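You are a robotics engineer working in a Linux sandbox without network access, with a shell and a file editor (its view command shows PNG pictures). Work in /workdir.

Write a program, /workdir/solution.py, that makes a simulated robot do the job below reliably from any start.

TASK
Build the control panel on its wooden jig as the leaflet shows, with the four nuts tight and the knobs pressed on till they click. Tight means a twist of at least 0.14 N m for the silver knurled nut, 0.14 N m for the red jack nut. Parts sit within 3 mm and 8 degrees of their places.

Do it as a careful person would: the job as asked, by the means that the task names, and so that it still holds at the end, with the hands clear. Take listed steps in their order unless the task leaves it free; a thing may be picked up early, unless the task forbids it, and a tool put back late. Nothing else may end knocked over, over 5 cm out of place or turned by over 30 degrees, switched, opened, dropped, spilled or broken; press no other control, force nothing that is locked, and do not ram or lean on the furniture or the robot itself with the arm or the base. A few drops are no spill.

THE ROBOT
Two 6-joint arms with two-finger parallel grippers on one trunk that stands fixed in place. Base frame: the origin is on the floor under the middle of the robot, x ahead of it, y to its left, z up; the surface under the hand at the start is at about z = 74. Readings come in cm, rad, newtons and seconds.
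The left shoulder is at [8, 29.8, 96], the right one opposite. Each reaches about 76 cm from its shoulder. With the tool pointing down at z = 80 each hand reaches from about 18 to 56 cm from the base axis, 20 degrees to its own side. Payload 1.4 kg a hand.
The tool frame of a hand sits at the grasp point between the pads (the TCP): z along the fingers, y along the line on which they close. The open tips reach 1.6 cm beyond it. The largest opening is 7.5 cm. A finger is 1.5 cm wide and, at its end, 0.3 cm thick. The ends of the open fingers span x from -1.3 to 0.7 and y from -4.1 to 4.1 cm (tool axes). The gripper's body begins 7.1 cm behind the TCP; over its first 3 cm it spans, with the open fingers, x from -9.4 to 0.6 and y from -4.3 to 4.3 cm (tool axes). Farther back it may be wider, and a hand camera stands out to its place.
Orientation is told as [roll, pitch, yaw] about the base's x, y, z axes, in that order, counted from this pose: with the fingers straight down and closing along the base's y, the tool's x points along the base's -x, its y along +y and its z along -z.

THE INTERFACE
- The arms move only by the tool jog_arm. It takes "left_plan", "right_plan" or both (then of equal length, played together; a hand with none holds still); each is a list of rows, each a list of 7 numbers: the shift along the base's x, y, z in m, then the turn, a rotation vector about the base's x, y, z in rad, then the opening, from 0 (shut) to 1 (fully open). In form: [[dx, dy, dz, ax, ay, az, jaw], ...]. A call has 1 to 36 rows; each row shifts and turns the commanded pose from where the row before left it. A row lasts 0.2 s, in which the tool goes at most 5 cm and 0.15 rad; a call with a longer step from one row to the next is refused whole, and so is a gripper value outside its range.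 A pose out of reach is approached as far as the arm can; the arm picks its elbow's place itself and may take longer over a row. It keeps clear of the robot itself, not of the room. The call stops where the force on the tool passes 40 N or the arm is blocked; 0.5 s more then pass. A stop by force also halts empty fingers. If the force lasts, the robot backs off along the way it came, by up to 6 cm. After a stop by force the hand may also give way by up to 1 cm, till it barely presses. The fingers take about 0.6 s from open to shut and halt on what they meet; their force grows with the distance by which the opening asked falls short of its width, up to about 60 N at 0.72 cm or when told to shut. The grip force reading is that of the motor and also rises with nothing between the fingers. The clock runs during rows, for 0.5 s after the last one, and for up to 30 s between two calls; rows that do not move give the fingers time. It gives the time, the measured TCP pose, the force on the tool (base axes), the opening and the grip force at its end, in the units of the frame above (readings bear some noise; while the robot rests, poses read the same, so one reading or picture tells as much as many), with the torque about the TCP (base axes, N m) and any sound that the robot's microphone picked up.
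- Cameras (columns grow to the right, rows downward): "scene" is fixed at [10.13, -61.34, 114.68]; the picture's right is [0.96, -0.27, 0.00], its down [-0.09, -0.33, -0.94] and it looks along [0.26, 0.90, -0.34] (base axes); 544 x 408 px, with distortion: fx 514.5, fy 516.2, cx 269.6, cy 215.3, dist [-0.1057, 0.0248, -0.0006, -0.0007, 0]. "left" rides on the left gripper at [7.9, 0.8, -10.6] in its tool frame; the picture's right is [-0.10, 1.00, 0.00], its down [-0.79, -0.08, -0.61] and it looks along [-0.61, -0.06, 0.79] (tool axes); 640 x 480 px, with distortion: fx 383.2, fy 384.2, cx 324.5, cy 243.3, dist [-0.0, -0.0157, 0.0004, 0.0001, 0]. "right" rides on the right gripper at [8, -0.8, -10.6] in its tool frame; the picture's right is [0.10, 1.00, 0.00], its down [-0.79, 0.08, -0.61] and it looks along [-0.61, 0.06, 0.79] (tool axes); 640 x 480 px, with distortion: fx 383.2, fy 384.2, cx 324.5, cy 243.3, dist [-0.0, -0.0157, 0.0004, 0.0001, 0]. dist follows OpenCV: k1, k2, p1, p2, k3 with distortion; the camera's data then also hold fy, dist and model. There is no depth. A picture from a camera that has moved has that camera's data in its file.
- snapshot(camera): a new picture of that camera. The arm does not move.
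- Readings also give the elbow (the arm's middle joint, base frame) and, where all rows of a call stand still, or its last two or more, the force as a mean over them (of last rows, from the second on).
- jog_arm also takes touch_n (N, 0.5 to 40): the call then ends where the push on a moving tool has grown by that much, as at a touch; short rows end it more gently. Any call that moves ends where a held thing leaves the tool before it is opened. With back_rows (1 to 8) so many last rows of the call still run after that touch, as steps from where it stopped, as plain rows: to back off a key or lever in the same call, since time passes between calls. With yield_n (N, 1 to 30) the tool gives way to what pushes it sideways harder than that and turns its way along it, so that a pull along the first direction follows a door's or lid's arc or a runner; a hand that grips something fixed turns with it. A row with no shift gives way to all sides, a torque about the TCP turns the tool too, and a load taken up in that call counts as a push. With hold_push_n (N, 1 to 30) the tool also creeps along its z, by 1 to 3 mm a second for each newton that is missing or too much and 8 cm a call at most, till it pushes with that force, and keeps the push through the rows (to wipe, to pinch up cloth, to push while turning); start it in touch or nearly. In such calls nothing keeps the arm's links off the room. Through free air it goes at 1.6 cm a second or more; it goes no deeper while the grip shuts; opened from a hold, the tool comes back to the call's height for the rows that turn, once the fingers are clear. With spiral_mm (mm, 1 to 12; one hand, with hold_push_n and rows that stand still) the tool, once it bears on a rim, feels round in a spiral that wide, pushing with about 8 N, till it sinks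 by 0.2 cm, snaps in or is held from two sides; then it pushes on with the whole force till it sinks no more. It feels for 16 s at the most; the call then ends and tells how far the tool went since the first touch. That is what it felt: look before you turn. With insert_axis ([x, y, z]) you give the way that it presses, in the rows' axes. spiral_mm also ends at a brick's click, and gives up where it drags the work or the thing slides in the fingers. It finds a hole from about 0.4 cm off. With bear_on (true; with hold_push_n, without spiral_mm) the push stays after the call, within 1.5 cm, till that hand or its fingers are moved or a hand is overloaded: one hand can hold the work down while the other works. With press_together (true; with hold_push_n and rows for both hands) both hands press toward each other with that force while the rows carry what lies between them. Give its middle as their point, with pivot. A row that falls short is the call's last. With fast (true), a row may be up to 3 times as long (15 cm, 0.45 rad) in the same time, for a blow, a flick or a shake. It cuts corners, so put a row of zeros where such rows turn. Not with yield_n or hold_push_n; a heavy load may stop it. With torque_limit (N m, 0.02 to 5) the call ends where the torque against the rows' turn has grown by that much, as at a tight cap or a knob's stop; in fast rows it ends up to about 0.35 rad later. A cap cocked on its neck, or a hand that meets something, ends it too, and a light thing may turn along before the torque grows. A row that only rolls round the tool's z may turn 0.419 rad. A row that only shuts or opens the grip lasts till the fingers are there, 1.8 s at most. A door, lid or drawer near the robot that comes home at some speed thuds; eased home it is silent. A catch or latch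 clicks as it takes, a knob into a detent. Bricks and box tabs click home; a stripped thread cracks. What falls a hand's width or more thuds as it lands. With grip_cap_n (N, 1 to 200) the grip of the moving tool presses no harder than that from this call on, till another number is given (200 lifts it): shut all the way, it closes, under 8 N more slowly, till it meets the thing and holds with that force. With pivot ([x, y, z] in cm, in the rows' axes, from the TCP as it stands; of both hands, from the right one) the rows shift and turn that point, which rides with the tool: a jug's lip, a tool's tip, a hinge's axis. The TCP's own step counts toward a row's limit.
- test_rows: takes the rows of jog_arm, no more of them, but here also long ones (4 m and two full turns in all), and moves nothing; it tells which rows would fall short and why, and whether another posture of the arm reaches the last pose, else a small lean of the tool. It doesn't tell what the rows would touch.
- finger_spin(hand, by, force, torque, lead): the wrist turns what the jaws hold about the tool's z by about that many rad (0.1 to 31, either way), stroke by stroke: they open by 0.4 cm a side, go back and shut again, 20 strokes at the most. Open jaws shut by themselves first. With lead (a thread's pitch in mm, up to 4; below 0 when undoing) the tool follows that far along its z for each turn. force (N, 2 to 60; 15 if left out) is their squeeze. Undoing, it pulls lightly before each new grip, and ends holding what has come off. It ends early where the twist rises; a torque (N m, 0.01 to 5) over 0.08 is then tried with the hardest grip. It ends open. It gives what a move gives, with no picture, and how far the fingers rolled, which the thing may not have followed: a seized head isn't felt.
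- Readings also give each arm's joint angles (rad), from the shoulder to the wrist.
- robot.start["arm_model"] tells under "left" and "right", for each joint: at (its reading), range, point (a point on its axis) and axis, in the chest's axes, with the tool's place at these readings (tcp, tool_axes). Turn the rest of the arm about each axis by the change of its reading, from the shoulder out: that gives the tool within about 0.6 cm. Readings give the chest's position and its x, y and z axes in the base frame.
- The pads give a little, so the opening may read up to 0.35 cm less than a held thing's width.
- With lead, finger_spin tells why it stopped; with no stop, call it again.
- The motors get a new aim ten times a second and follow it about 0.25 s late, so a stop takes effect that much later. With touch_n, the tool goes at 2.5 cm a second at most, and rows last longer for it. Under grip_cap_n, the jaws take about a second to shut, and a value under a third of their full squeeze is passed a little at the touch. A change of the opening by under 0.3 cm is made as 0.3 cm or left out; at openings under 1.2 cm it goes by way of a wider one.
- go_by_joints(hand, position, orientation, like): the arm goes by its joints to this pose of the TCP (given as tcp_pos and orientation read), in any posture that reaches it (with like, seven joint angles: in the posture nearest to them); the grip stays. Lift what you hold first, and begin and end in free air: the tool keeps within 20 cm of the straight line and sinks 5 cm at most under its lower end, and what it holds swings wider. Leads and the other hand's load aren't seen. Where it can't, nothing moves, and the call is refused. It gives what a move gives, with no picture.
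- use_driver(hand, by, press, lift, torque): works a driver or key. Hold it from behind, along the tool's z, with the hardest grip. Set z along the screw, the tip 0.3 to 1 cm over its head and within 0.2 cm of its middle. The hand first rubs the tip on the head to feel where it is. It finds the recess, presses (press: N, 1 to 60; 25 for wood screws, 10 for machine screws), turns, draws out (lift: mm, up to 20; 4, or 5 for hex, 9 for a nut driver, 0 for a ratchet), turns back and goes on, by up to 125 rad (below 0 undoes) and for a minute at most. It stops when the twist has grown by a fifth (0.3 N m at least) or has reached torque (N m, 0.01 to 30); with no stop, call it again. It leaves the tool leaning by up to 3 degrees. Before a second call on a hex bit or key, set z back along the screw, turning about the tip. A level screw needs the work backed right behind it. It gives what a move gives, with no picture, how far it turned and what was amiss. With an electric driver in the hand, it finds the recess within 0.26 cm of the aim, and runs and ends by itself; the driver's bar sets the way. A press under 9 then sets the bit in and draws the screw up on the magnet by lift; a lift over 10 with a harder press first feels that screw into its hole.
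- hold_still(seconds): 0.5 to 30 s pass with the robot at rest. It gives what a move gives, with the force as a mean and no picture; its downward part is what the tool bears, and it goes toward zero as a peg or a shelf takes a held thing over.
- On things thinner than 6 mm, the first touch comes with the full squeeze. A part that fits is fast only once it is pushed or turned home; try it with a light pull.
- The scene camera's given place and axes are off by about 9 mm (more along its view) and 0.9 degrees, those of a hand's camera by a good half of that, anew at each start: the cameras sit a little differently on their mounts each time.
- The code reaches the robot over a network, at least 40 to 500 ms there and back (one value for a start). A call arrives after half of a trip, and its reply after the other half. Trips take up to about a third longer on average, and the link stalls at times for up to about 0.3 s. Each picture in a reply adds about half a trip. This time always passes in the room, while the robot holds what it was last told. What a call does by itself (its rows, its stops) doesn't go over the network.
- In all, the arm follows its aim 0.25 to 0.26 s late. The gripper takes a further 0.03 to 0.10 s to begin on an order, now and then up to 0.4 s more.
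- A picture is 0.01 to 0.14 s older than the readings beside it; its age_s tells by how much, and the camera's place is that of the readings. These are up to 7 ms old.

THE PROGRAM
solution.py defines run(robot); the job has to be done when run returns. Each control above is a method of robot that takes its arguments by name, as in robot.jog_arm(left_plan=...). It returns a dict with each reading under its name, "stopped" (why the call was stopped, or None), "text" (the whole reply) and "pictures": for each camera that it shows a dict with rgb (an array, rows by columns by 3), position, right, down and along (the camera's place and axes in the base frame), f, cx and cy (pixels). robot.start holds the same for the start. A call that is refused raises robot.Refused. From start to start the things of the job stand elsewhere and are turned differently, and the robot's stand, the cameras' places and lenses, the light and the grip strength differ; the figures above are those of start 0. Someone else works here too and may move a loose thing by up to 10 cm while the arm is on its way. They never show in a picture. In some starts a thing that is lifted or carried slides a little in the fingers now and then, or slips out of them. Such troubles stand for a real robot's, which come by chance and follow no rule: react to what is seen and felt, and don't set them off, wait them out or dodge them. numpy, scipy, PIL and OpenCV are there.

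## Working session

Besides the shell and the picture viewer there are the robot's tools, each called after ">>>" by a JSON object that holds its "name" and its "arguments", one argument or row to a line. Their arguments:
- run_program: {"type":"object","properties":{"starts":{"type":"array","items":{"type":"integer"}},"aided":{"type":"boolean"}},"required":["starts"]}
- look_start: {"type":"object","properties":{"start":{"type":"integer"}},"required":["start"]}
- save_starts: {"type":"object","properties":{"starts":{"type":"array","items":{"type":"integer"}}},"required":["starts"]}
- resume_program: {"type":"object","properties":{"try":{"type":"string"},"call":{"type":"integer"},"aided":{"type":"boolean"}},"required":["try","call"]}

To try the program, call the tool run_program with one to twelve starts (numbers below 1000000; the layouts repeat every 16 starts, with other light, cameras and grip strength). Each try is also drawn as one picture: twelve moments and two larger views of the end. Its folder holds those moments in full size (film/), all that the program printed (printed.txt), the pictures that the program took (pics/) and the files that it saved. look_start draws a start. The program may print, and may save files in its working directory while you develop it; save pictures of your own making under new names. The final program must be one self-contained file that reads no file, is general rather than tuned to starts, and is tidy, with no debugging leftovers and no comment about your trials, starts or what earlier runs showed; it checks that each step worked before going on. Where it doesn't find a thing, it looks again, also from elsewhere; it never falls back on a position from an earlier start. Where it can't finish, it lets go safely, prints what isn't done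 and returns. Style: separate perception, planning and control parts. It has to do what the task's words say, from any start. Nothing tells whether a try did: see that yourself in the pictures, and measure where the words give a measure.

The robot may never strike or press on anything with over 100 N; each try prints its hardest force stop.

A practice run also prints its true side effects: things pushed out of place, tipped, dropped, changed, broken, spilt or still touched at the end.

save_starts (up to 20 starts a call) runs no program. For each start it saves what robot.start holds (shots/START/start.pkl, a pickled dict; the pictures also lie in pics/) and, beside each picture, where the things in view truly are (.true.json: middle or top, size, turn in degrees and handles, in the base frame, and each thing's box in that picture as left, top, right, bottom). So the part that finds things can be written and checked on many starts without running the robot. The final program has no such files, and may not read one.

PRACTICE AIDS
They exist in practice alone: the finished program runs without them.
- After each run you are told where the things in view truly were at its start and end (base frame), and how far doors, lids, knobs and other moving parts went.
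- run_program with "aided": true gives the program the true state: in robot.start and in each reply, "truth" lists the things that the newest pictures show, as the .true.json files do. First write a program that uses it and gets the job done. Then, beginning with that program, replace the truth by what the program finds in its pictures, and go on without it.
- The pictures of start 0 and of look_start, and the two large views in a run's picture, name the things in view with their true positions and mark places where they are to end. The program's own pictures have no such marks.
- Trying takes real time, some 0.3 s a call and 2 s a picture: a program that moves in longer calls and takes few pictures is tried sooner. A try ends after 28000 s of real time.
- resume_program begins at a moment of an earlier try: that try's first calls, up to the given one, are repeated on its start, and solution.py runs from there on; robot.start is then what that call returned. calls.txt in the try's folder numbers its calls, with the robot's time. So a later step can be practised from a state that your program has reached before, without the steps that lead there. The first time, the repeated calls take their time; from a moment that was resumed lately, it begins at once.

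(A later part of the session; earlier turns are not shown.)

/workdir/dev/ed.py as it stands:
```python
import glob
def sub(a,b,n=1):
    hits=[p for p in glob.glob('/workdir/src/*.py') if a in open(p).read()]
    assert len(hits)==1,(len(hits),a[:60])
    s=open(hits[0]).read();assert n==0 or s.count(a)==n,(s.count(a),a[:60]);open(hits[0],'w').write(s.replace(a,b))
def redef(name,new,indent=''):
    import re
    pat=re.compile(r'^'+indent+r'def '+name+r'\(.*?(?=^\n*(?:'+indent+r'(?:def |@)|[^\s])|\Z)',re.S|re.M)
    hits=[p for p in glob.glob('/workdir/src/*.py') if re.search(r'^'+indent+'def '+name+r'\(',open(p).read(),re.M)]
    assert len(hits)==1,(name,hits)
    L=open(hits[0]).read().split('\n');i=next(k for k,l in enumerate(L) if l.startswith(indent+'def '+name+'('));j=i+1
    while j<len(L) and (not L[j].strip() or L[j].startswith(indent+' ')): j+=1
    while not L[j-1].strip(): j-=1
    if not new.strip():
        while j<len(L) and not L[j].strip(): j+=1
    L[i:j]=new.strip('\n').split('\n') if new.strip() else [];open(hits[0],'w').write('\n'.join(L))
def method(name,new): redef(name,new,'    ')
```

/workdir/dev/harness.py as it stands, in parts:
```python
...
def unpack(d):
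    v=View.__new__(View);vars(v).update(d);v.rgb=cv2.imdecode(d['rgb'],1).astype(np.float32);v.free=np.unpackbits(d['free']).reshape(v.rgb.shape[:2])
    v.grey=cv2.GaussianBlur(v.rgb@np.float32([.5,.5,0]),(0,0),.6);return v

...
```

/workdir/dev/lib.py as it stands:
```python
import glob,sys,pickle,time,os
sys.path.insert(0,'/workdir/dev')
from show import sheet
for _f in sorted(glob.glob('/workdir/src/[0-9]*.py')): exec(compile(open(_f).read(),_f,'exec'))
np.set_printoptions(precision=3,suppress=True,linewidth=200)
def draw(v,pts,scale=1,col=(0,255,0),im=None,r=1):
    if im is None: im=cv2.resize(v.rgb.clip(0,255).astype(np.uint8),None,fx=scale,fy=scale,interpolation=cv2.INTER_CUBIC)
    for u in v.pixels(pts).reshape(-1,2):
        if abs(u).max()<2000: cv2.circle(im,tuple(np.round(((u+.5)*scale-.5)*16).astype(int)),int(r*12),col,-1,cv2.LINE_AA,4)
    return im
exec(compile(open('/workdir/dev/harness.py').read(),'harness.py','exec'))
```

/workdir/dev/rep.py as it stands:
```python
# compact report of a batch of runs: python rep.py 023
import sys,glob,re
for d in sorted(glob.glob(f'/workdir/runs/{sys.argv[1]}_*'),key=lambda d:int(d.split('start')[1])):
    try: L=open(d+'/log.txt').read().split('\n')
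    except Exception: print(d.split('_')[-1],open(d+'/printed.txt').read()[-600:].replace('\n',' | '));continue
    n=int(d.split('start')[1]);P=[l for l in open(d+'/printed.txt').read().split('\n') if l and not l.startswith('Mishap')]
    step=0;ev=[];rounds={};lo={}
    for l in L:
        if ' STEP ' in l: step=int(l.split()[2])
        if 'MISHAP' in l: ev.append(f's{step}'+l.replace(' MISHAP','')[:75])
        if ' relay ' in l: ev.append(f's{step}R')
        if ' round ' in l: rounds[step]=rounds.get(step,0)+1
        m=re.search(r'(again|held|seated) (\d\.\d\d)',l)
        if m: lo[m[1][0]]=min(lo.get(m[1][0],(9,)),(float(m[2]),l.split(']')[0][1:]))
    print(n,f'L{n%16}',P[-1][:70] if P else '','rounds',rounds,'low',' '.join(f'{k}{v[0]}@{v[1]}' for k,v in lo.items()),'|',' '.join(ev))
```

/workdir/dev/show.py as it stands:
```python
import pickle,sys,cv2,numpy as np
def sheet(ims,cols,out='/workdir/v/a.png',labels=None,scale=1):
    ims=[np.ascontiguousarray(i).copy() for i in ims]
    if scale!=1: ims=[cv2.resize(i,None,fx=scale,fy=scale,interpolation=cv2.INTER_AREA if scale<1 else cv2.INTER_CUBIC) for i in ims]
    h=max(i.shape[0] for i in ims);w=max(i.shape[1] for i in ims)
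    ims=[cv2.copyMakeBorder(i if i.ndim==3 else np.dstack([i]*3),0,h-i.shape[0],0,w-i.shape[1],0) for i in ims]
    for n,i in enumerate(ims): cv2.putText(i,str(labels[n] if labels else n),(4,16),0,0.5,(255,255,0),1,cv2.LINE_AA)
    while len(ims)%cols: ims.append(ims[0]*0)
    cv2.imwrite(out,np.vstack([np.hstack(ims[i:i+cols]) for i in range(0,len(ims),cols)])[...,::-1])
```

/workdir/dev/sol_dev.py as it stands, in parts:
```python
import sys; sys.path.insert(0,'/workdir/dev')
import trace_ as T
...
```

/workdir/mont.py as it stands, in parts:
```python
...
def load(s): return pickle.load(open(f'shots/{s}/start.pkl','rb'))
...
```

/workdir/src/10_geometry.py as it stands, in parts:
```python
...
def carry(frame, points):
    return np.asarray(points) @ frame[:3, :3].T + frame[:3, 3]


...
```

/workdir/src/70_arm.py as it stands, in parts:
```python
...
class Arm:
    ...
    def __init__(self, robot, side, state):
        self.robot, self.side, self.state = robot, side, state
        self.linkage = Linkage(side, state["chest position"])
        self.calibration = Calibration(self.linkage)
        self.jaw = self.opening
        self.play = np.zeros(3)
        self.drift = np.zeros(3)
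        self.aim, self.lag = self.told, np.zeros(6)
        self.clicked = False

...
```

>>> {"name": "run_program", "arguments": {
  "starts": [96,99,101,102,103,104,106,107,109,110,111,97],
  "aided": true
}}

```text
start 96: the program ran to its end; ended at 1319 s after 649 calls; force stops 0; side effects: none; picture: runs/023_start96/film.png
truly, at the start (base frame, cm): large volume potentiometer middle [27.7, 30.6, 75.8], turned -83.0 degrees; large volume potentiometer middle [32.5, 23.9, 75.8], turned -105.0 degrees; blue tone potentiometer middle [38.5, 29.6, 75.8], turned 72.0 degrees; black jack socket middle [41.3, 18.3, 75.0], turned 94.0 degrees; tapered control panel middle [25.3, 2.1, 74.8], turned -86.0 degrees; silver knurled nut middle [44.9, 7.7, 74.4], turned -10.0 degrees; silver knurled nut middle [32.4, -7.6, 74.4], turned -179.0 degrees; silver knurled nut middle [19.3, -3.0, 74.4], turned 29.0 degrees; red jack nut middle [42.7, -10.7, 74.4], turned -179.0 degrees; black skirted knob middle [44.6, 12.7, 74.9], turned 166.0 degrees; black skirted knob middle [23.5, 23.9, 74.9], turned -32.0 degrees; black skirted knob middle [47.7, 26.2, 74.9], turned -9.0 degrees; steel pole piece middle [27.0, -18.0, 75.8], turned -90.0 degrees; steel pole piece middle [31.0, -18.0, 75.8], turned -90.0 degrees; steel pole piece middle [35.0, -18.0, 75.8], turned -90.0 degrees; steel pole piece middle [27.0, -22.0, 75.8], turned -90.0 degrees
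truly, at the end (base frame, cm): large volume potentiometer middle [33.4, 12.2, 77.7], turned -92.0 degrees; blue tone potentiometer middle [33.4, 7.8, 77.7], turned -93.0 degrees; black jack socket middle [33.4, 3.4, 76.9], turned -93.0 degrees; tapered control panel middle [34.0, 9.9, 77.4], turned -89.0 degrees; red jack nut middle [34.0, 3.3, 77.9], turned -138.0 degrees; black skirted knob middle [34.0, 7.8, 79.4], turned 135.0 degrees; black skirted knob middle [33.9, 16.6, 79.4], turned 18.0 degrees; black skirted knob middle [33.9, 12.2, 79.4], turned 41.0 degrees; green pickup base middle [21.3, -35.5, 76.2], turned -90.0 degrees; grey bar magnet middle [27.5, -51.5, 74.4], turned -90.0 degrees; grey bar magnet middle [22.5, -51.5, 74.4], turned -90.0 degrees; wound coil middle [34.0, -52.0, 74.7], turned -90.0 degrees; wound coil middle [40.0, -52.0, 74.7], turned -90.0 degrees; red pickup cover middle [44.0, -35.5, 75.4], turned -90.0 degrees; steel pole piece middle [27.0, -22.0, 75.8], turned -90.0 degrees; steel pole piece middle [31.0, -22.0, 75.8], turned -90.0 degrees
done 649

start 99: the program ran to its end; ended at 1 s after 7 calls; force stops 0; side effects: none; picture: runs/023_start99/film.png
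truly, at the start (base frame, cm): large volume potentiometer middle [52.7, 6.1, 75.8], turned 16.0 degrees; large volume potentiometer middle [33.6, 7.1, 75.8], turned -55.0 degrees; blue tone potentiometer middle [58.9, -7.8, 75.8], turned 53.0 degrees; black jack socket middle [47.4, -23.5, 75.0], turned -172.0 degrees; tapered control panel middle [35.9, -14.7, 74.7], turned -85.0 degrees; silver knurled nut middle [28.7, 0.8, 74.4], turned -7.0 degrees; silver knurled nut middle [27.8, -22.6, 74.4], turned 11.0 degrees; silver knurled nut middle [52.3, -6.4, 74.4], turned -44.0 degrees; red jack nut middle [33.8, -1.7, 74.4], turned -20.0 degrees; black skirted knob middle [51.3, -1.2, 74.9], turned -22.0 degrees; black skirted knob middle [28.1, -27.9, 74.9], turned -126.0 degrees; black skirted knob middle [47.7, -30.2, 74.9], turned -158.0 degrees; steel pole piece middle [37.0, -38.0, 75.8], turned -90.0 degrees; steel pole piece middle [41.0, -38.0, 75.8], turned -90.0 degrees; steel pole piece middle [37.0, -42.0, 75.8], turned -90.0 degrees; steel pole piece middle [45.0, -38.0, 75.8], turned -90.0 degrees
truly, at the end (base frame, cm): large volume potentiometer middle [52.7, 6.1, 75.8], turned 16.0 degrees; large volume potentiometer middle [33.6, 7.1, 75.8], turned -55.0 degrees; blue tone potentiometer middle [58.9, -7.8, 75.8], turned 53.0 degrees; black jack socket middle [47.4, -23.5, 75.0], turned -172.0 degrees; tapered control panel middle [35.9, -14.7, 74.7], turned -85.0 degrees; silver knurled nut middle [28.7, 0.8, 74.4], turned -7.0 degrees; silver knurled nut middle [27.8, -22.6, 74.4], turned 11.0 degrees; silver knurled nut middle [52.3, -6.4, 74.4], turned -44.0 degrees; red jack nut middle [33.8, -1.7, 74.4], turned -20.0 degrees;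 black skirted knob middle [51.3, -1.2, 74.9], turned -22.0 degrees; black skirted knob middle [28.1, -27.9, 74.9], turned -126.0 degrees; black skirted knob middle [47.7, -30.2, 74.9], turned -158.0 degrees; steel pole piece middle [37.0, -38.0, 75.8], turned -90.0 degrees; steel pole piece middle [41.0, -38.0, 75.8], turned -90.0 degrees; steel pole piece middle [37.0, -42.0, 75.8], turned -90.0 degrees; steel pole piece middle [45.0, -38.0, 75.8], turned -90.0 degrees
Mishap: the robot refused a move: 1.0026666666666666 is not a number from 0 to 1
Mishap: the robot refused a move: 1.0026666666666666 is not a number from 0 to 1
Mishap: the robot refused a move: 1.0026666666666666 is not a number from 0 to 1
Mishap: the robot refused a move: 1.0026666666666666 is not a number from 0 to 1
Mishap: the robot refused a move: 1.0026666666666666 is not a number from 0 to 1
Mishap: the robot refused a move: 1.0026666666666666 is not a number from 0 to 1
Mishap: the robot refused a move: 1.0026666666666666 is not a number from 0 to 1
FAILED finding the jig 0

start 101: the program ran to its end; ended at 1847 s after 881 calls; force stops 0; side effects: none; picture: runs/023_start101/film.png
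truly, at the start (base frame, cm): large volume potentiometer middle [35.4, 12.0, 75.8], turned -135.0 degrees; large volume potentiometer middle [41.3, 16.1, 75.8], turned -159.0 degrees; blue tone potentiometer middle [26.7, 7.1, 75.8], turned -108.0 degrees; black jack socket middle [59.4, 14.6, 75.0], turned -7.0 degrees; tapered control panel middle [33.1, -7.6, 74.9], turned -53.0 degrees; silver knurled nut middle [47.8, 13.1, 74.4], turned -67.0 degrees; silver knurled nut middle [32.2, -19.7, 74.4], turned -158.0 degrees; silver knurled nut middle [54.7, -0.3, 74.4], turned -131.0 degrees; red jack nut middle [47.8, -23.2, 74.4], turned -165.0 degrees; black skirted knob middle [37.0, 5.3, 74.9], turned -119.0 degrees; black skirted knob middle [56.2, -7.1, 74.9], turned 107.0 degrees; black skirted knob middle [48.8, 4.2, 74.9], turned -2.0 degrees; steel pole piece middle [37.0, -28.0, 75.8], turned -90.0 degrees; steel pole piece middle [41.0, -28.0, 75.8], turned -90.0 degrees; steel pole piece middle [37.0, -32.0, 75.8], turned -90.0 degrees; steel pole piece middle [45.0, -28.0, 75.8], turned -90.0 degrees
truly, at the end (base frame, cm): large volume potentiometer middle [43.4, 6.6, 77.7], turned -92.0 degrees; large volume potentiometer middle [43.4, 2.2, 77.7], turned -92.0 degrees; blue tone potentiometer middle [43.4, -2.2, 77.7], turned -92.0 degrees; black jack socket middle [43.4, -6.6, 76.9], turned -92.0 degrees; tapered control panel middle [44.0, 0.0, 77.4], turned -89.0 degrees; red jack nut middle [44.0, -6.6, 77.9], turned -139.0 degrees; black skirted knob middle [44.0, 6.6, 79.4], turned -149.0 degrees; black skirted knob middle [43.9, 2.2, 79.4], turned 127.0 degrees; black skirted knob middle [44.0, -2.2, 79.4], turned -42.0 degrees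; green pickup base middle [31.3, -45.5, 76.2], turned -90.0 degrees; steel pole piece middle [37.0, -32.0, 75.8], turned -90.0 degrees; steel pole piece middle [41.0, -32.0, 75.8], turned -90.0 degrees; steel pole piece middle [37.0, -28.0, 75.8], turned -90.0 degrees; steel pole piece middle [41.0, -28.0, 75.8], turned -90.0 degrees; steel pole piece middle [45.0, -32.0, 75.8], turned -90.0 degrees; grey bar magnet middle [32.5, -61.5, 74.4], turned -90.0 degrees
Mishap: the silver nut doesn't sit in the fingers as it should
Mishap: the silver nut doesn't sit in the fingers as it should
Mishap: the silver nut doesn't sit in the fingers as it should
Mishap: the silver nut doesn't sit in the fingers as it should
Mishap: the nut isn't on its thread
done 881

start 102: the program ran to its end; ended at 0 s after 7 calls; force stops 0; side effects: none; picture: runs/023_start102/film.png
truly, at the start (base frame, cm): large volume potentiometer middle [59.1, 9.4, 75.8], turned 139.0 degrees; large volume potentiometer middle [35.9, 20.3, 75.8], turned -171.0 degrees; blue tone potentiometer middle [60.1, -4.4, 75.8], turned -53.0 degrees; black jack socket middle [48.4, 12.0, 75.0], turned 140.0 degrees; tapered control panel middle [37.0, 0.0, 75.1], turned -90.0 degrees; silver knurled nut middle [42.0, -9.6, 74.4], turned -102.0 degrees; silver knurled nut middle [33.1, -4.0, 74.4], turned 34.0 degrees; silver knurled nut middle [41.5, -21.7, 74.4], turned -137.0 degrees; red jack nut middle [53.5, 8.6, 74.4], turned -150.0 degrees; black skirted knob middle [54.3, -4.3, 74.9], turned -75.0 degrees; black skirted knob middle [40.8, -14.9, 74.9], turned 73.0 degrees; black skirted knob middle [56.4, -13.5, 74.9], turned -35.0 degrees; steel pole piece middle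 [42.0, -28.0, 75.8], turned -90.0 degrees; steel pole piece middle [46.0, -28.0, 75.8], turned -90.0 degrees; steel pole piece middle [42.0, -32.0, 75.8], turned -90.0 degrees; steel pole piece middle [50.0, -28.0, 75.8], turned -90.0 degrees
truly, at the end (base frame, cm): large volume potentiometer middle [59.1, 9.4, 75.8], turned 139.0 degrees; large volume potentiometer middle [35.9, 20.3, 75.8], turned -171.0 degrees; blue tone potentiometer middle [60.1, -4.4, 75.8], turned -53.0 degrees; black jack socket middle [48.4, 12.0, 75.0], turned 140.0 degrees; tapered control panel middle [37.0, 0.0, 75.1], turned -90.0 degrees; silver knurled nut middle [42.0, -9.6, 74.4], turned -102.0 degrees; silver knurled nut middle [33.1, -4.0, 74.4], turned 34.0 degrees; silver knurled nut middle [41.5, -21.7, 74.4], turned -137.0 degrees; red jack nut middle [53.5, 8.6, 74.4], turned -150.0 degrees; black skirted knob middle [54.3, -4.3, 74.9], turned -75.0 degrees; black skirted knob middle [40.8, -14.9, 74.9], turned 73.0 degrees; black skirted knob middle [56.4, -13.5, 74.9], turned -35.0 degrees; steel pole piece middle [42.0, -28.0, 75.8], turned -90.0 degrees; steel pole piece middle [46.0, -28.0, 75.8], turned -90.0 degrees; steel pole piece middle [42.0, -32.0, 75.8], turned -90.0 degrees; steel pole piece middle [50.0, -28.0, 75.8], turned -90.0 degrees
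Mishap: the robot refused a move: 1.0026666666666666 is not a number from 0 to 1
Mishap: the robot refused a move: 1.0026666666666666 is not a number from 0 to 1
Mishap: the robot refused a move: 1.0026666666666666 is not a number from 0 to 1
Mishap: the robot refused a move: 1.0026666666666666 is not a number from 0 to 1
Mishap: the robot refused a move: 1.0026666666666666 is not a number from 0 to 1
Mishap: the robot refused a move: 1.0026666666666666 is not a number from 0 to 1
Mishap: the robot refused a move: 1.0026666666666666 is not a number from 0 to 1
FAILED finding the jig 0

start 103: the program ran to its end; ended at 2 s after 7 calls; force stops 0; side effects: none; picture: runs/023_start103/film.png
truly, at the start (base frame, cm): large volume potentiometer middle [55.5, 1.7, 75.8], turned -78.0 degrees; large volume potentiometer middle [33.8, 3.6, 75.8], turned -1.0 degrees; blue tone potentiometer middle [42.6, 4.0, 75.8], turned -148.0 degrees; black jack socket middle [53.2, 6.9, 75.0], turned 156.0 degrees; tapered control panel middle [32.0, -11.7, 74.1], turned -91.0 degrees; silver knurled nut middle [41.4, -22.6, 74.4], turned 117.0 degrees; silver knurled nut middle [50.3, -20.5, 74.4], turned -100.0 degrees; silver knurled nut middle [42.9, -31.1, 74.4], turned 58.0 degrees; red jack nut middle [49.3, -2.0, 74.4], turned 128.0 degrees; black skirted knob middle [34.3, 9.7, 74.9], turned -175.0 degrees; black skirted knob middle [49.3, -27.9, 74.9], turned -122.0 degrees; black skirted knob middle [43.8, -16.3, 74.9], turned 175.0 degrees; steel pole piece middle [32.0, -38.0, 75.8], turned -90.0 degrees; steel pole piece middle [36.0, -38.0, 75.8], turned -90.0 degrees; steel pole piece middle [40.0, -38.0, 75.8], turned -90.0 degrees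; steel pole piece middle [32.0, -42.0, 75.8], turned -90.0 degrees
truly, at the end (base frame, cm): large volume potentiometer middle [55.5, 1.7, 75.8], turned -78.0 degrees; large volume potentiometer middle [33.8, 3.6, 75.8], turned -1.0 degrees; blue tone potentiometer middle [42.6, 4.0, 75.8], turned -148.0 degrees; black jack socket middle [53.2, 6.9, 75.0], turned 156.0 degrees; tapered control panel middle [32.0, -11.7, 74.1], turned -91.0 degrees; silver knurled nut middle [41.4, -22.6, 74.4], turned 117.0 degrees; silver knurled nut middle [50.3, -20.5, 74.4], turned -100.0 degrees; silver knurled nut middle [42.9, -31.1, 74.4], turned 58.0 degrees; red jack nut middle [49.3, -2.0, 74.4], turned 128.0 degrees; black skirted knob middle [34.3, 9.7, 74.9], turned -175.0 degrees; black skirted knob middle [49.3, -27.9, 74.9], turned -122.0 degrees; black skirted knob middle [43.8, -16.3, 74.9], turned 175.0 degrees; steel pole piece middle [32.0, -38.0, 75.8], turned -90.0 degrees; steel pole piece middle [36.0, -38.0, 75.8], turned -90.0 degrees; steel pole piece middle [40.0, -38.0, 75.8], turned -90.0 degrees; steel pole piece middle [32.0, -42.0, 75.8], turned -90.0 degrees
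Mishap: the robot refused a move: 1.0013333333333334 is not a number from 0 to 1
Mishap: the robot refused a move: 1.0013333333333334 is not a number from 0 to 1
Mishap: the robot refused a move: 1.0013333333333334 is not a number from 0 to 1
Mishap: the robot refused a move: 1.0013333333333334 is not a number from 0 to 1
Mishap: the robot refused a move: 1.0013333333333334 is not a number from 0 to 1
Mishap: the robot refused a move: 1.0013333333333334 is not a number from 0 to 1
Mishap: the robot refused a move: 1.0013333333333334 is not a number from 0 to 1
FAILED finding the jig 0

start 104: the program ran to its end; ended at 1 s after 7 calls; force stops 0; side effects: none; picture: runs/023_start104/film.png
truly, at the start (base frame, cm): large volume potentiometer middle [43.5, 8.6, 75.8], turned 128.0 degrees; large volume potentiometer middle [51.1, 0.6, 75.8], turned -91.0 degrees; blue tone potentiometer middle [51.4, -8.4, 75.8], turned 172.0 degrees; black jack socket middle [35.6, 3.1, 75.0], turned -85.0 degrees; tapered control panel middle [28.5, -9.0, 74.8], turned -82.0 degrees; silver knurled nut middle [39.7, -20.5, 74.4], turned -70.0 degrees; silver knurled nut middle [56.8, -20.6, 74.4], turned 145.0 degrees; silver knurled nut middle [32.1, -31.2, 74.4], turned 98.0 degrees; red jack nut middle [35.6, -14.0, 74.4], turned 154.0 degrees; black skirted knob middle [37.8, -8.2, 74.9], turned -171.0 degrees; black skirted knob middle [57.3, -13.8, 74.9], turned 172.0 degrees; black skirted knob middle [48.0, -27.3, 74.9], turned 163.0 degrees; steel pole piece middle [37.0, -33.0, 75.8], turned -90.0 degrees; steel pole piece middle [41.0, -33.0, 75.8], turned -90.0 degrees; steel pole piece middle [45.0, -33.0, 75.8], turned -90.0 degrees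; steel pole piece middle [37.0, -37.0, 75.8], turned -90.0 degrees
truly, at the end (base frame, cm): large volume potentiometer middle [43.5, 8.6, 75.8], turned 128.0 degrees; large volume potentiometer middle [51.1, 0.6, 75.8], turned -91.0 degrees; blue tone potentiometer middle [51.4, -8.4, 75.8], turned 172.0 degrees; black jack socket middle [35.6, 3.1, 75.0], turned -85.0 degrees; tapered control panel middle [28.5, -9.0, 74.8], turned -82.0 degrees; silver knurled nut middle [39.7, -20.5, 74.4], turned -70.0 degrees; silver knurled nut middle [56.8, -20.6, 74.4], turned 145.0 degrees; silver knurled nut middle [32.1, -31.2, 74.4], turned 98.0 degrees; red jack nut middle [35.6, -14.0, 74.4], turned 154.0 degrees; black skirted knob middle [37.8, -8.2, 74.9], turned -171.0 degrees; black skirted knob middle [57.3, -13.8, 74.9], turned 172.0 degrees; black skirted knob middle [48.0, -27.3, 74.9], turned 163.0 degrees; steel pole piece middle [37.0, -33.0, 75.8], turned -90.0 degrees; steel pole piece middle [41.0, -33.0, 75.8], turned -90.0 degrees; steel pole piece middle [45.0, -33.0, 75.8], turned -90.0 degrees; steel pole piece middle [37.0, -37.0, 75.8], turned -90.0 degrees
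Mishap: the robot refused a move: 1.0013333333333334 is not a number from 0 to 1
Mishap: the robot refused a move: 1.0013333333333334 is not a number from 0 to 1
Mishap: the robot refused a move: 1.0013333333333334 is not a number from 0 to 1
Mishap: the robot refused a move: 1.0013333333333334 is not a number from 0 to 1
Mishap: the robot refused a move: 1.0013333333333334 is not a number from 0 to 1
Mishap: the robot refused a move: 1.0013333333333334 is not a number from 0 to 1
Mishap: the robot refused a move: 1.0013333333333334 is not a number from 0 to 1
FAILED finding the jig 0

start 106: the program ran to its end; ended at 1292 s after 645 calls; force stops 0; side effects: none; picture: runs/023_start106/film.png
truly, at the start (base frame, cm): large volume potentiometer middle [44.6, 15.1, 75.8], turned -34.0 degrees; large volume potentiometer middle [55.8, 25.8, 75.8], turned 110.0 degrees; blue tone potentiometer middle [53.2, 17.9, 75.8], turned -6.0 degrees; black jack socket middle [41.8, 25.0, 75.0], turned 50.0 degrees; tapered control panel middle [27.0, 10.0, 75.1], turned -90.0 degrees; silver knurled nut middle [43.4, -3.0, 74.4], turned 57.0 degrees; silver knurled nut middle [43.9, 6.5, 74.4], turned -2.0 degrees; silver knurled nut middle [28.2, -6.7, 74.4], turned -105.0 degrees; red jack nut middle [22.6, 24.0, 74.4], turned -167.0 degrees; black skirted knob middle [23.8, -2.3, 74.9], turned -163.0 degrees; black skirted knob middle [41.8, -8.2, 74.9], turned 113.0 degrees; black skirted knob middle [50.0, -10.7, 74.9], turned 132.0 degrees; green pickup base middle [26.3, -35.5, 76.2], turned -90.0 degrees; grey bar magnet middle [27.5, -51.5, 74.4], turned -90.0 degrees; grey bar magnet middle [32.5, -51.5, 74.4], turned -90.0 degrees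; wound coil middle [39.0, -52.0, 74.7], turned -90.0 degrees
truly, at the end (base frame, cm): large volume potentiometer middle [38.3, 16.6, 77.7], turned -92.0 degrees; large volume potentiometer middle [38.4, 12.2, 77.7], turned -92.0 degrees; blue tone potentiometer middle [38.4, 7.8, 77.7], turned -93.0 degrees; black jack socket middle [38.4, 3.4, 76.9], turned -93.0 degrees; tapered control panel middle [39.0, 10.0, 77.4], turned -90.0 degrees; silver knurled nut middle [39.0, 7.8, 77.9], turned 179.0 degrees; silver knurled nut middle [39.0, 12.2, 77.9], turned -61.0 degrees; red jack nut middle [39.1, 3.4, 77.9], turned -178.0 degrees; black skirted knob middle [38.9, 16.6, 79.4], turned -122.0 degrees; black skirted knob middle [39.0, 7.8, 79.4], turned 22.0 degrees; black skirted knob middle [39.0, 12.2, 79.4], turned 152.0 degrees; green pickup base middle [26.3, -35.5, 76.2], turned -90.0 degrees; grey bar magnet middle [27.5, -51.5, 74.4], turned -90.0 degrees; grey bar magnet middle [32.5, -51.5, 74.4], turned -90.0 degrees; wound coil middle [39.0, -52.0, 74.7], turned -90.0 degrees; short spreader middle [41.0, 55.8, 76.4], turned 0.0 degrees
done 645

start 107: the program ran to its end; ended at 1404 s after 630 calls; force stops 0; side effects: none; picture: runs/023_start107/film.png
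truly, at the start (base frame, cm): large volume potentiometer middle [45.3, 1.7, 75.8], turned -101.0 degrees; large volume potentiometer middle [27.7, 5.2, 75.8], turned 166.0 degrees; blue tone potentiometer middle [35.4, 2.3, 75.8], turned 124.0 degrees; black jack socket middle [37.2, 7.7, 75.0], turned -98.0 degrees; tapered control panel middle [24.6, -10.2, 75.1], turned -94.0 degrees; silver knurled nut middle [42.2, -22.6, 74.4], turned -146.0 degrees; silver knurled nut middle [41.5, -12.4, 74.4], turned -39.0 degrees; red jack nut middle [25.5, -16.9, 74.4], turned 146.0 degrees; black skirted knob middle [34.3, -28.6, 74.9], turned 142.0 degrees; black skirted knob middle [24.0, -24.6, 74.9], turned -109.0 degrees; black skirted knob middle [44.1, -32.5, 74.9], turned -117.0 degrees; steel pole piece middle [31.0, -38.0, 75.8], turned -90.0 degrees; steel pole piece middle [35.0, -38.0, 75.8], turned -90.0 degrees; steel pole piece middle [27.0, -38.0, 75.8], turned -90.0 degrees; steel pole piece middle [39.0, -38.0, 75.8], turned -90.0 degrees; steel pole piece middle [31.0, -42.0, 75.8], turned -90.0 degrees
truly, at the end (base frame, cm): large volume potentiometer middle [33.4, -7.8, 77.7], turned -92.0 degrees; large volume potentiometer middle [33.3, -3.4, 77.7], turned -91.0 degrees; blue tone potentiometer middle [33.4, -12.2, 77.7], turned -90.0 degrees; black jack socket middle [33.4, -16.7, 76.9], turned -90.0 degrees; tapered control panel middle [34.0, -10.1, 77.4], turned -89.0 degrees; silver knurled nut middle [33.9, -3.5, 77.9], turned -102.0 degrees; silver knurled nut middle [34.0, -7.9, 77.9], turned -88.0 degrees; red jack nut middle [25.5, -16.9, 74.4], turned 146.0 degrees; black skirted knob middle [34.3, -28.6, 74.9], turned 142.0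 degrees; black skirted knob middle [24.0, -24.6, 74.9], turned -109.0 degrees; black skirted knob middle [44.1, -32.5, 74.9], turned -117.0 degrees; steel pole piece middle [27.0, -42.0, 75.8], turned -90.0 degrees; steel pole piece middle [27.0, -38.0, 75.8], turned -90.0 degrees; steel pole piece middle [31.0, -42.0, 75.8], turned -90.0 degrees; steel pole piece middle [31.0, -38.0, 75.8], turned -90.0 degrees; steel pole piece middle [35.0, -42.0, 75.8], turned -90.0 degrees
Mishap: the robot refused a move: row 1 steps farther than a row can; nothing moved
Mishap: the silver nut is no longer where it was
Mishap: no silver nut is to be seen
Mishap: no silver nut is to be seen
Mishap: no silver nut is to be seen
Mishap: no silver nut is to be seen
Mishap: no silver nut is to be seen
Mishap: no silver nut is to be seen
FAILED silver nut at hole 3 629

start 109: the program ran to its end; ended at 1605 s after 724 calls; force stops 0; side effects: none; picture: runs/023_start109/film.png
truly, at the start (base frame, cm): large volume potentiometer middle [33.1, 21.5, 75.8], turned 35.0 degrees; large volume potentiometer middle [54.9, 4.4, 75.8], turned -112.0 degrees; blue tone potentiometer middle [59.7, -1.3, 75.8], turned 114.0 degrees; black jack socket middle [63.5, 10.5, 75.0], turned 139.0 degrees; tapered control panel middle [36.1, 6.5, 75.1], turned -94.0 degrees; silver knurled nut middle [43.0, 3.9, 74.4], turned -21.0 degrees; silver knurled nut middle [49.2, -14.2, 74.4], turned -3.0 degrees; silver knurled nut middle [45.1, -8.2, 74.4], turned 15.0 degrees; red jack nut middle [55.8, 13.5, 74.4], turned 47.0 degrees; black skirted knob middle [52.5, 18.5, 74.9], turned 94.0 degrees; black skirted knob middle [52.8, 23.5, 74.9], turned 26.0 degrees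; black skirted knob middle [62.9, -10.4, 74.9], turned 72.0 degrees; green pickup base middle [36.3, -40.5, 76.2], turned -90.0 degrees; grey bar magnet middle [37.5, -56.5, 74.4], turned -90.0 degrees; steel pole piece middle [42.0, -27.0, 75.8], turned -90.0 degrees; grey bar magnet middle [42.5, -56.5, 74.4], turned -90.0 degrees
truly, at the end (base frame, cm): large volume potentiometer middle [48.4, 11.6, 77.7], turned -92.0 degrees; large volume potentiometer middle [48.4, 7.2, 77.7], turned -92.0 degrees; blue tone potentiometer middle [48.5, 2.8, 77.7], turned -93.0 degrees; black jack socket middle [48.4, -1.6, 76.9], turned -93.0 degrees; tapered control panel middle [49.0, 5.0, 77.4], turned -89.0 degrees; silver knurled nut middle [49.0, 2.7, 77.9], turned -117.0 degrees; red jack nut middle [49.1, -1.7, 77.9], turned 36.0 degrees; black skirted knob middle [49.0, 11.5, 79.4], turned 84.0 degrees; black skirted knob middle [49.0, 7.1, 79.4], turned 6.0 degrees; black skirted knob middle [49.0, 2.7, 79.4], turned 92.0 degrees; green pickup base middle [36.3, -40.5, 76.2], turned -90.0 degrees; grey bar magnet middle [37.5, -56.5, 74.4], turned -90.0 degrees; steel pole piece middle [42.0, -27.0, 75.8], turned -90.0 degrees; grey bar magnet middle [42.5, -56.5, 74.4], turned -90.0 degrees; short spreader middle [51.0, 50.8, 76.4], turned 0.0 degrees; steel pole piece middle [42.0, -23.0, 75.8], turned -90.0 degrees
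done 724

start 110: the program ran to its end; ended at 1414 s after 720 calls; force stops 0; side effects: none; picture: runs/023_start110/film.png
truly, at the start (base frame, cm): large volume potentiometer middle [46.2, -12.0, 75.8], turned -165.0 degrees; large volume potentiometer middle [46.5, 13.7, 75.8], turned -71.0 degrees; blue tone potentiometer middle [59.0, 12.2, 75.8], turned 49.0 degrees; black jack socket middle [46.3, 20.8, 75.0], turned 140.0 degrees; tapered control panel middle [38.7, 1.9, 75.1], turned -89.0 degrees; silver knurled nut middle [52.9, 7.5, 74.4], turned 141.0 degrees; silver knurled nut middle [30.6, 14.0, 74.4], turned -124.0 degrees; silver knurled nut middle [45.5, -22.4, 74.4], turned 152.0 degrees; red jack nut middle [38.9, -20.9, 74.4], turned 152.0 degrees; black skirted knob middle [59.6, -15.3, 74.9], turned 85.0 degrees; black skirted knob middle [50.9, -18.3, 74.9], turned -12.0 degrees; black skirted knob middle [40.1, 15.2, 74.9], turned -40.0 degrees; steel pole piece middle [42.0, -28.0, 75.8], turned -90.0 degrees; steel pole piece middle [46.0, -28.0, 75.8], turned -90.0 degrees; steel pole piece middle [42.0, -32.0, 75.8], turned -90.0 degrees; steel pole piece middle [50.0, -28.0, 75.8], turned -90.0 degrees
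truly, at the end (base frame, cm): blue tone potentiometer middle [48.4, -2.2, 77.7], turned -93.0 degrees; black jack socket middle [48.3, -6.6, 76.9], turned -93.0 degrees; tapered control panel middle [49.0, -0.1, 77.4], turned -90.0 degrees; silver knurled nut middle [49.0, -2.3, 77.9], turned 97.0 degrees; silver knurled nut middle [49.0, 2.1, 77.9], turned -162.0 degrees; red jack nut middle [49.0, -6.7, 77.9], turned 173.0 degrees; black skirted knob middle [49.0, -2.3, 79.4], turned -2.0 degrees; black skirted knob middle [49.0, 6.5, 79.4], turned -141.0 degrees; green pickup base middle [36.3, -45.5, 76.2], turned -90.0 degrees; steel pole piece middle [42.0, -32.0, 75.8], turned -90.0 degrees; steel pole piece middle [42.0, -28.0, 75.8], turned -90.0 degrees; steel pole piece middle [46.0, -32.0, 75.8], turned -90.0 degrees; grey bar magnet middle [37.5, -61.5, 74.4], turned -90.0 degrees; short spreader middle [51.0, 45.8, 76.4], turned 0.0 degrees; steel pole piece middle [46.0, -28.0, 75.8], turned -90.0 degrees; steel pole piece middle [50.0, -32.0, 75.8], turned -90.0 degrees
done 720

start 111: the program ran to its end; ended at 1672 s after 747 calls; force stops 0; side effects: none; picture: runs/023_start111/film.png
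truly, at the start (base frame, cm): large volume potentiometer middle [26.6, 16.2, 75.8], turned 27.0 degrees; large volume potentiometer middle [34.8, 18.0, 75.8], turned -22.0 degrees; blue tone potentiometer middle [18.9, 24.6, 75.8], turned 140.0 degrees; black jack socket middle [45.4, 13.2, 75.0], turned 140.0 degrees; tapered control panel middle [18.9, 11.7, 74.9], turned -80.0 degrees; silver knurled nut middle [35.0, -13.1, 74.4], turned -174.0 degrees; silver knurled nut middle [27.3, 0.0, 74.4], turned 28.0 degrees; silver knurled nut middle [27.1, 9.8, 74.4], turned 132.0 degrees; red jack nut middle [39.9, 9.7, 74.4], turned 133.0 degrees; black skirted knob middle [44.0, -10.5, 74.9], turned -76.0 degrees; black skirted knob middle [41.7, -3.7, 74.9], turned 47.0 degrees; black skirted knob middle [32.1, -7.7, 74.9], turned -84.0 degrees; steel pole piece middle [27.0, -23.0, 75.8], turned -90.0 degrees; steel pole piece middle [31.0, -23.0, 75.8], turned -90.0 degrees; steel pole piece middle [35.0, -23.0, 75.8], turned -90.0 degrees; steel pole piece middle [27.0, -27.0, 75.8], turned -90.0 degrees
truly, at the end (base frame, cm): large volume potentiometer middle [33.4, 7.2, 77.7], turned -92.0 degrees; blue tone potentiometer middle [33.5, 2.8, 77.7], turned -93.0 degrees; black jack socket middle [33.4, -1.6, 76.9], turned -93.0 degrees; tapered control panel middle [34.0, 4.9, 77.4], turned -89.0 degrees; red jack nut middle [34.1, -1.6, 77.9], turned 131.0 degrees; black skirted knob middle [33.9, 11.6, 79.4], turned -46.0 degrees; black skirted knob middle [34.0, 7.2, 79.4], turned 66.0 degrees; black skirted knob middle [34.0, 2.8, 79.4], turned -63.0 degrees; green pickup base middle [21.3, -40.5, 76.2], turned -90.0 degrees; short spreader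 middle [36.0, 50.8, 76.4], turned 0.0 degrees; steel pole piece middle [27.0, -27.0, 75.8], turned -90.0 degrees; steel pole piece middle [31.0, -27.0, 75.8], turned -90.0 degrees; grey bar magnet middle [27.5, -56.5, 74.4], turned -90.0 degrees; grey bar magnet middle [22.5, -56.5, 74.4], turned -90.0 degrees; steel pole piece middle [35.0, -27.0, 75.8], turned -90.0 degrees; red pickup cover middle [44.0, -40.5, 75.4], turned -90.0 degrees
Mishap: the tone potentiometer is no longer where it was
Mishap: the robot refused a move: row 1 steps farther than a row can; nothing moved
done 746

start 97: the program ran to its end; ended at 1246 s after 622 calls; force stops 0; side effects: none; picture: runs/023_start97/film.png
truly, at the start (base frame, cm): large volume potentiometer middle [28.6, 19.2, 75.8], turned -40.0 degrees; large volume potentiometer middle [47.6, 23.7, 75.8], turned 153.0 degrees; blue tone potentiometer middle [45.4, 4.2, 75.8], turned 82.0 degrees; black jack socket middle [48.5, 17.4, 75.0], turned 115.0 degrees; tapered control panel middle [27.1, 2.8, 75.1], turned -91.0 degrees; silver knurled nut middle [38.4, -9.8, 74.4], turned -130.0 degrees; silver knurled nut middle [43.5, -10.1, 74.4], turned 166.0 degrees; silver knurled nut middle [49.4, -16.5, 74.4], turned 10.0 degrees; red jack nut middle [52.6, 2.3, 74.4], turned 45.0 degrees; black skirted knob middle [47.2, -2.0, 74.9], turned 159.0 degrees; black skirted knob middle [41.2, 22.4, 74.9], turned -114.0 degrees; black skirted knob middle [50.1, 10.8, 74.9], turned 34.0 degrees; steel pole piece middle [32.0, -23.0, 75.8], turned -90.0 degrees; steel pole piece middle [36.0, -23.0, 75.8], turned -90.0 degrees; steel pole piece middle [40.0, -23.0, 75.8], turned -90.0 degrees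; steel pole piece middle [32.0, -27.0, 75.8], turned -90.0 degrees
truly, at the end (base frame, cm): large volume potentiometer middle [38.4, 7.2, 77.7], turned -92.0 degrees; blue tone potentiometer middle [38.4, 2.8, 77.7], turned -92.0 degrees; black jack socket middle [38.4, -1.6, 76.9], turned -93.0 degrees; tapered control panel middle [39.0, 5.0, 77.4], turned -89.0 degrees; silver knurled nut middle [39.0, 2.8, 77.9], turned 13.0 degrees; red jack nut middle [39.1, -1.7, 77.9], turned 30.0 degrees; black skirted knob middle [38.9, 11.6, 79.4], turned -81.0 degrees; black skirted knob middle [39.0, 7.2, 79.4], turned -135.0 degrees; black skirted knob middle [39.0, 2.8, 79.4], turned 24.0 degrees; green pickup base middle [26.3, -40.5, 76.2], turned -90.0 degrees; steel pole piece middle [32.0, -27.0, 75.8], turned -90.0 degrees; steel pole piece middle [36.0, -27.0, 75.8], turned -90.0 degrees; grey bar magnet middle [27.5, -56.5, 74.4], turned -90.0 degrees; grey bar magnet middle [32.5, -56.5, 74.4], turned -90.0 degrees; steel pole piece middle [40.0, -27.0, 75.8], turned -90.0 degrees; steel pole piece middle [32.0, -23.0, 75.8], turned -90.0 degrees
done 622
```

```bash
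cd /workdir; python dev/rep.py 023
```

```text
96 L0 done 649 rounds {} low a0.75@314 h0.59@321 s0.71@312 | s4R s4R
97 L1 done 622 rounds {9: 1} low a0.75@281 h0.57@388 s0.7@477 | 
99 L3 FAILED finding the jig 0 rounds {} low  | s0[0] the robot refused a move: 1.0026666666666666 is not a number from 0 to  s0[0] the robot refused a move: 1.0026666666666666 is not a number from 0 to  s0[0] the robot refused a move: 1.0026666666666666 is not a number from 0 to  s0[0] the robot refused a move: 1.0026666666666666 is not a number from 0 to  s0[0] the robot refused a move: 1.0026666666666666 is not a number from 0 to  s0[0] the robot refused a move: 1.0026666666666666 is not a number from 0 to  s0[0] the robot refused a move: 1.0026666666666666 is not a number from 0 to 
101 L5 done 881 rounds {} low a0.66@585 h0.31@244 s0.1@301 | s5[196] the silver nut doesn't sit in the fingers as it should s5[244] the silver nut doesn't sit in the fingers as it should s5[292] the silver nut doesn't sit in the fingers as it should s5[340] the silver nut doesn't sit in the fingers as it should s7[676] the nut isn't on its thread
102 L6 FAILED finding the jig 0 rounds {} low  | s0[0] the robot refused a move: 1.0026666666666666 is not a number from 0 to  s0[0] the robot refused a move: 1.0026666666666666 is not a number from 0 to  s0[0] the robot refused a move: 1.0026666666666666 is not a number from 0 to  s0[0] the robot refused a move: 1.0026666666666666 is not a number from 0 to  s0[0] the robot refused a move: 1.0026666666666666 is not a number from 0 to  s0[0] the robot refused a move: 1.0026666666666666 is not a number from 0 to  s0[0] the robot refused a move: 1.0026666666666666 is not a number from 0 to 
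103 L7 FAILED finding the jig 0 rounds {} low  | s0[0] the robot refused a move: 1.0013333333333334 is not a number from 0 to  s0[0] the robot refused a move: 1.0013333333333334 is not a number from 0 to  s0[0] the robot refused a move: 1.0013333333333334 is not a number from 0 to  s0[0] the robot refused a move: 1.0013333333333334 is not a number from 0 to  s0[0] the robot refused a move: 1.0013333333333334 is not a number from 0 to  s0[0] the robot refused a move: 1.0013333333333334 is not a number from 0 to  s0[0] the robot refused a move: 1.0013333333333334 is not a number from 0 to 
104 L8 FAILED finding the jig 0 rounds {} low  | s0[0] the robot refused a move: 1.0013333333333334 is not a number from 0 to  s0[0] the robot refused a move: 1.0013333333333334 is not a number from 0 to  s0[0] the robot refused a move: 1.0013333333333334 is not a number from 0 to  s0[0] the robot refused a move: 1.0013333333333334 is not a number from 0 to  s0[0] the robot refused a move: 1.0013333333333334 is not a number from 0 to  s0[0] the robot refused a move: 1.0013333333333334 is not a number from 0 to  s0[0] the robot refused a move: 1.0013333333333334 is not a number from 0 to 
106 L10 done 645 rounds {} low a0.79@132 h0.55@106 s0.73@296 | s1R
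107 L11 FAILED silver nut at hole 3 629 rounds {} low a0.0@423 h0.49@289 s0.1@598 | s6[364] the robot refused a move: row 1 steps farther than a row can; nothing s7[423] the silver nut is no longer where it was s7[455] no silver nut is to be seen s7[490] no silver nut is to be seen s7[525] no silver nut is to be seen s7[558] no silver nut is to be seen s7[594] no silver nut is to be seen s7[627] no silver nut is to be seen
109 L13 done 724 rounds {9: 1} low a0.66@321 h0.6@175 s0.73@319 | s2R s3R s7R
110 L14 done 720 rounds {9: 1} low a0.71@101 h0.55@455 s0.69@566 | s2R s3R s7R
111 L15 done 746 rounds {10: 1, 11: 1} low a0.05@119 h0.57@253 s0.31@122 | s2R s2[119] the tone potentiometer is no longer where it was s4R s5[325] the robot refused a move: row 1 steps farther than a row can; nothing
```

```bash
cd /workdir/runs; python - <<'E'
import sys;sys.path.insert(0,'/workdir/dev')
from ed import *
sub("self.jaw = self.opening\n","self.jaw = FULL_OPENING\n")
E
show(){ awk -F'[][]' -v a=$2 -v b=$3 '$2>=a && $2<=b' $1/log.txt | cut -c1-${4:-170}; echo; }; show 023_start107 352 366; grep survey 023_start107/log.txt | cut -c1-230; show 023_start107 420 424; show 023_start111 108 120;  show 023_start111 318 326; show 023_start101 186 197;  show 023_start101 660 690
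```

```text
[355]   stroke 3.30/3.32 F(1 1 1) M0.02 o1.66
[359]   stroke 3.30/3.32 F(1 1 1) M0.02 o1.69
[363]   stroke 3.29/3.32 F(0 -2 3) M0.04 o1.66
[364] MISHAP the robot refused a move: row 1 steps farther than a row can; nothing moved

[77] survey pla(-8 -0) sil(9 -13) sil(8 -2) kno(-9 -15) kno(1 -19) kno(11 -22) sil(-16 16) jac(5 18) vol(-5 15) ton(2 12) vol(13 12)
[420] survey red(-8 -7) kno(1 -19) kno(-9 -15) kno(11 -23) sil(-16 16)
[455] survey red(-8 -7) kno(-9 -15) kno(11 -22) kno(1 -19)
[490] survey red(-8 -7) kno(11 -23) kno(1 -19) kno(-9 -15)
[525] survey red(-8 -7) kno(11 -23) kno(1 -19) kno(-9 -15)
[558] survey red(-8 -7) kno(11 -23) kno(1 -19) kno(-9 -15)
[594] survey kno(11 -22) red(-8 -7) kno(1 -19) kno(-9 -15)
[627] survey red(-8 -7) kno(11 -23) kno(1 -19) kno(-9 -15)
[420] survey red(-8 -7) kno(1 -19) kno(-9 -15) kno(11 -23) sil(-16 16)
[420] pick silver nut (-16.0 15.6 -2.5) right cost 1.9 yaw 0 tilt -20 out(0.0 0.0 4.5)
[423]  again 0.00 (0.00 0.00 0.00) jig 0 err(-16.8 9.1 -3.5)
[423] MISHAP the silver nut is no longer where it was

[109]  held 0.78/0.88 (0.00 -0.01 -0.02)(-0 0 -0) jig 1 (-0.02 0.04 0.06) err(-0.0 -0.0 0.0)-0
[114]   load z-0.70 (0.02 -0.01 0.15)(-0 -0 -0) F(1 -2 2) M0.03 o2.26
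[117]  seated 0.75 (-0.02 0.01 0.09)(-0 -0 0) jig 1 err(-0.0 0.0 0.1)0
[117] STEP 2 cpu 15
[117] relay tone potentiometer (-14.7 19.2 -2.5) left cost 2.6 yaw -19 tilt -25 out(2.0 -0.7 4.5)
[119]  again 0.05 (-0.19 -0.01 0.00) jig 0 err(-8.1 3.2 0.0)-2
[119] MISHAP the tone potentiometer is no longer where it was

[319]   stroke 3.31/3.32 F(0 -1 -0) M0.03 o1.66
[324]   stroke 3.29/3.32 F(-0 -0 5) M0.05 o1.68
[325] MISHAP the robot refused a move: row 1 steps farther than a row can; nothing moved

[186]  seated 0.94 (-0.06 -0.05 -0.06)(0 -0 -0) jig 1 err(-0.1 0.1 -0.1)-0
[186] STEP 5 cpu 26
[186] pick silver nut (4.7 13.1 -2.5) left cost 0.8 yaw -20 tilt 5 out(0.0 0.0 4.5)
[189]  again 0.74 (-0.02 -0.01 0.01) jig 1 err(0.0 -0.0 0.0)
[193]  down (0.00 -0.11 -0.01) F(-0 0 -0) M-0.02 o2.87
[194]  shut F(-0 -0 1) M-0.01 o1.68
[196]  held 0.41/0.00 (0.04 -0.03 0.01)(-0 -0 0) jig 1 (-0.05 -0.03 -0.04) err(0.0 -0.1 -0.1)
[196] MISHAP the silver nut doesn't sit in the fingers as it should

[662]   stroke 3.30/3.32 F(-0 -0 -1) M0.06 o1.65
[667]   stroke 3.30/3.32 F(1 1 -1) M0.02 o1.68
[672] STOP stopped in row 10 (right hand): the torque grew by the amount asked; the commanded pose is now the measured on
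[672]   stroke 1.16/3.32 F(2 2 1) M-0.05 o1.62
[676] MISHAP the nut isn't on its thread
[680]  seated 0.97 (-0.01 -0.01 -0.32)(-0 -0 -0) jig 1 err(-0.0 -0.0 -0.3)
[682]  seated 0.79 (0.01 0.01 -0.15)(-0 0 0) jig 1 err(0.0 0.0 -0.1)
[684]  seated 0.81 (-0.04 -0.05 0.13)(1 0 -0) jig 1 err(-0.0 -0.1 0.1)
[684] strokes ('right', np.float64(5.0), np.float64(3.3))
[690]  down (0.04 0.03 0.10) F(-0 1 0) M0.03 o2.71
```

```bash
cd /workdir; python - <<'E'
import sys;sys.path.insert(0,'/workdir/dev')
from lib import *
ims=[];lab=[]
for f in('023_start107/0423a','023_start111/0119a'):
    d=pickle.load(open(f'runs/{f}.pkl','rb'));v=unpack(d['view']);ims.append(draw(v,carry(d['frame'],FIXED_EDGES[d['kind']].points)));lab.append(f)
for f in('0196h','0244h','0292h','0340h'):
    im=cv2.imread(f'runs/023_start101/{f}.png')[...,::-1];ims.append(cv2.resize(im,(640,480)));lab.append(f)
sheet(ims,3,labels=lab,scale=.66)
E
awk -F'[][]' '$2>=672 && $2<=700' runs/023_start101/log.txt | grep -v seated | cut -c1-110
```

```text
[672] STOP stopped in row 10 (right hand): the torque grew by the amount asked; the commanded pose is now the 
[672]   stroke 1.16/3.32 F(2 2 1) M-0.05 o1.62
[676] MISHAP the nut isn't on its thread
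[684] strokes ('right', np.float64(5.0), np.float64(3.3))
[690]  down (0.04 0.03 0.10) F(-0 1 0) M0.03 o2.71
[692] STOP stopped in row 3 (right hand): the torque grew by the amount asked; the commanded pose is now the m
[692]   stroke 0.06/3.32 F(1 2 3) M-0.04 o1.65
[697] STOP stopped in row 3 (right hand): the torque grew by the amount asked; the commanded pose is now the m
[697]   stroke 0.02/1.20 F(0 2 2) M0.01 o1.65
```

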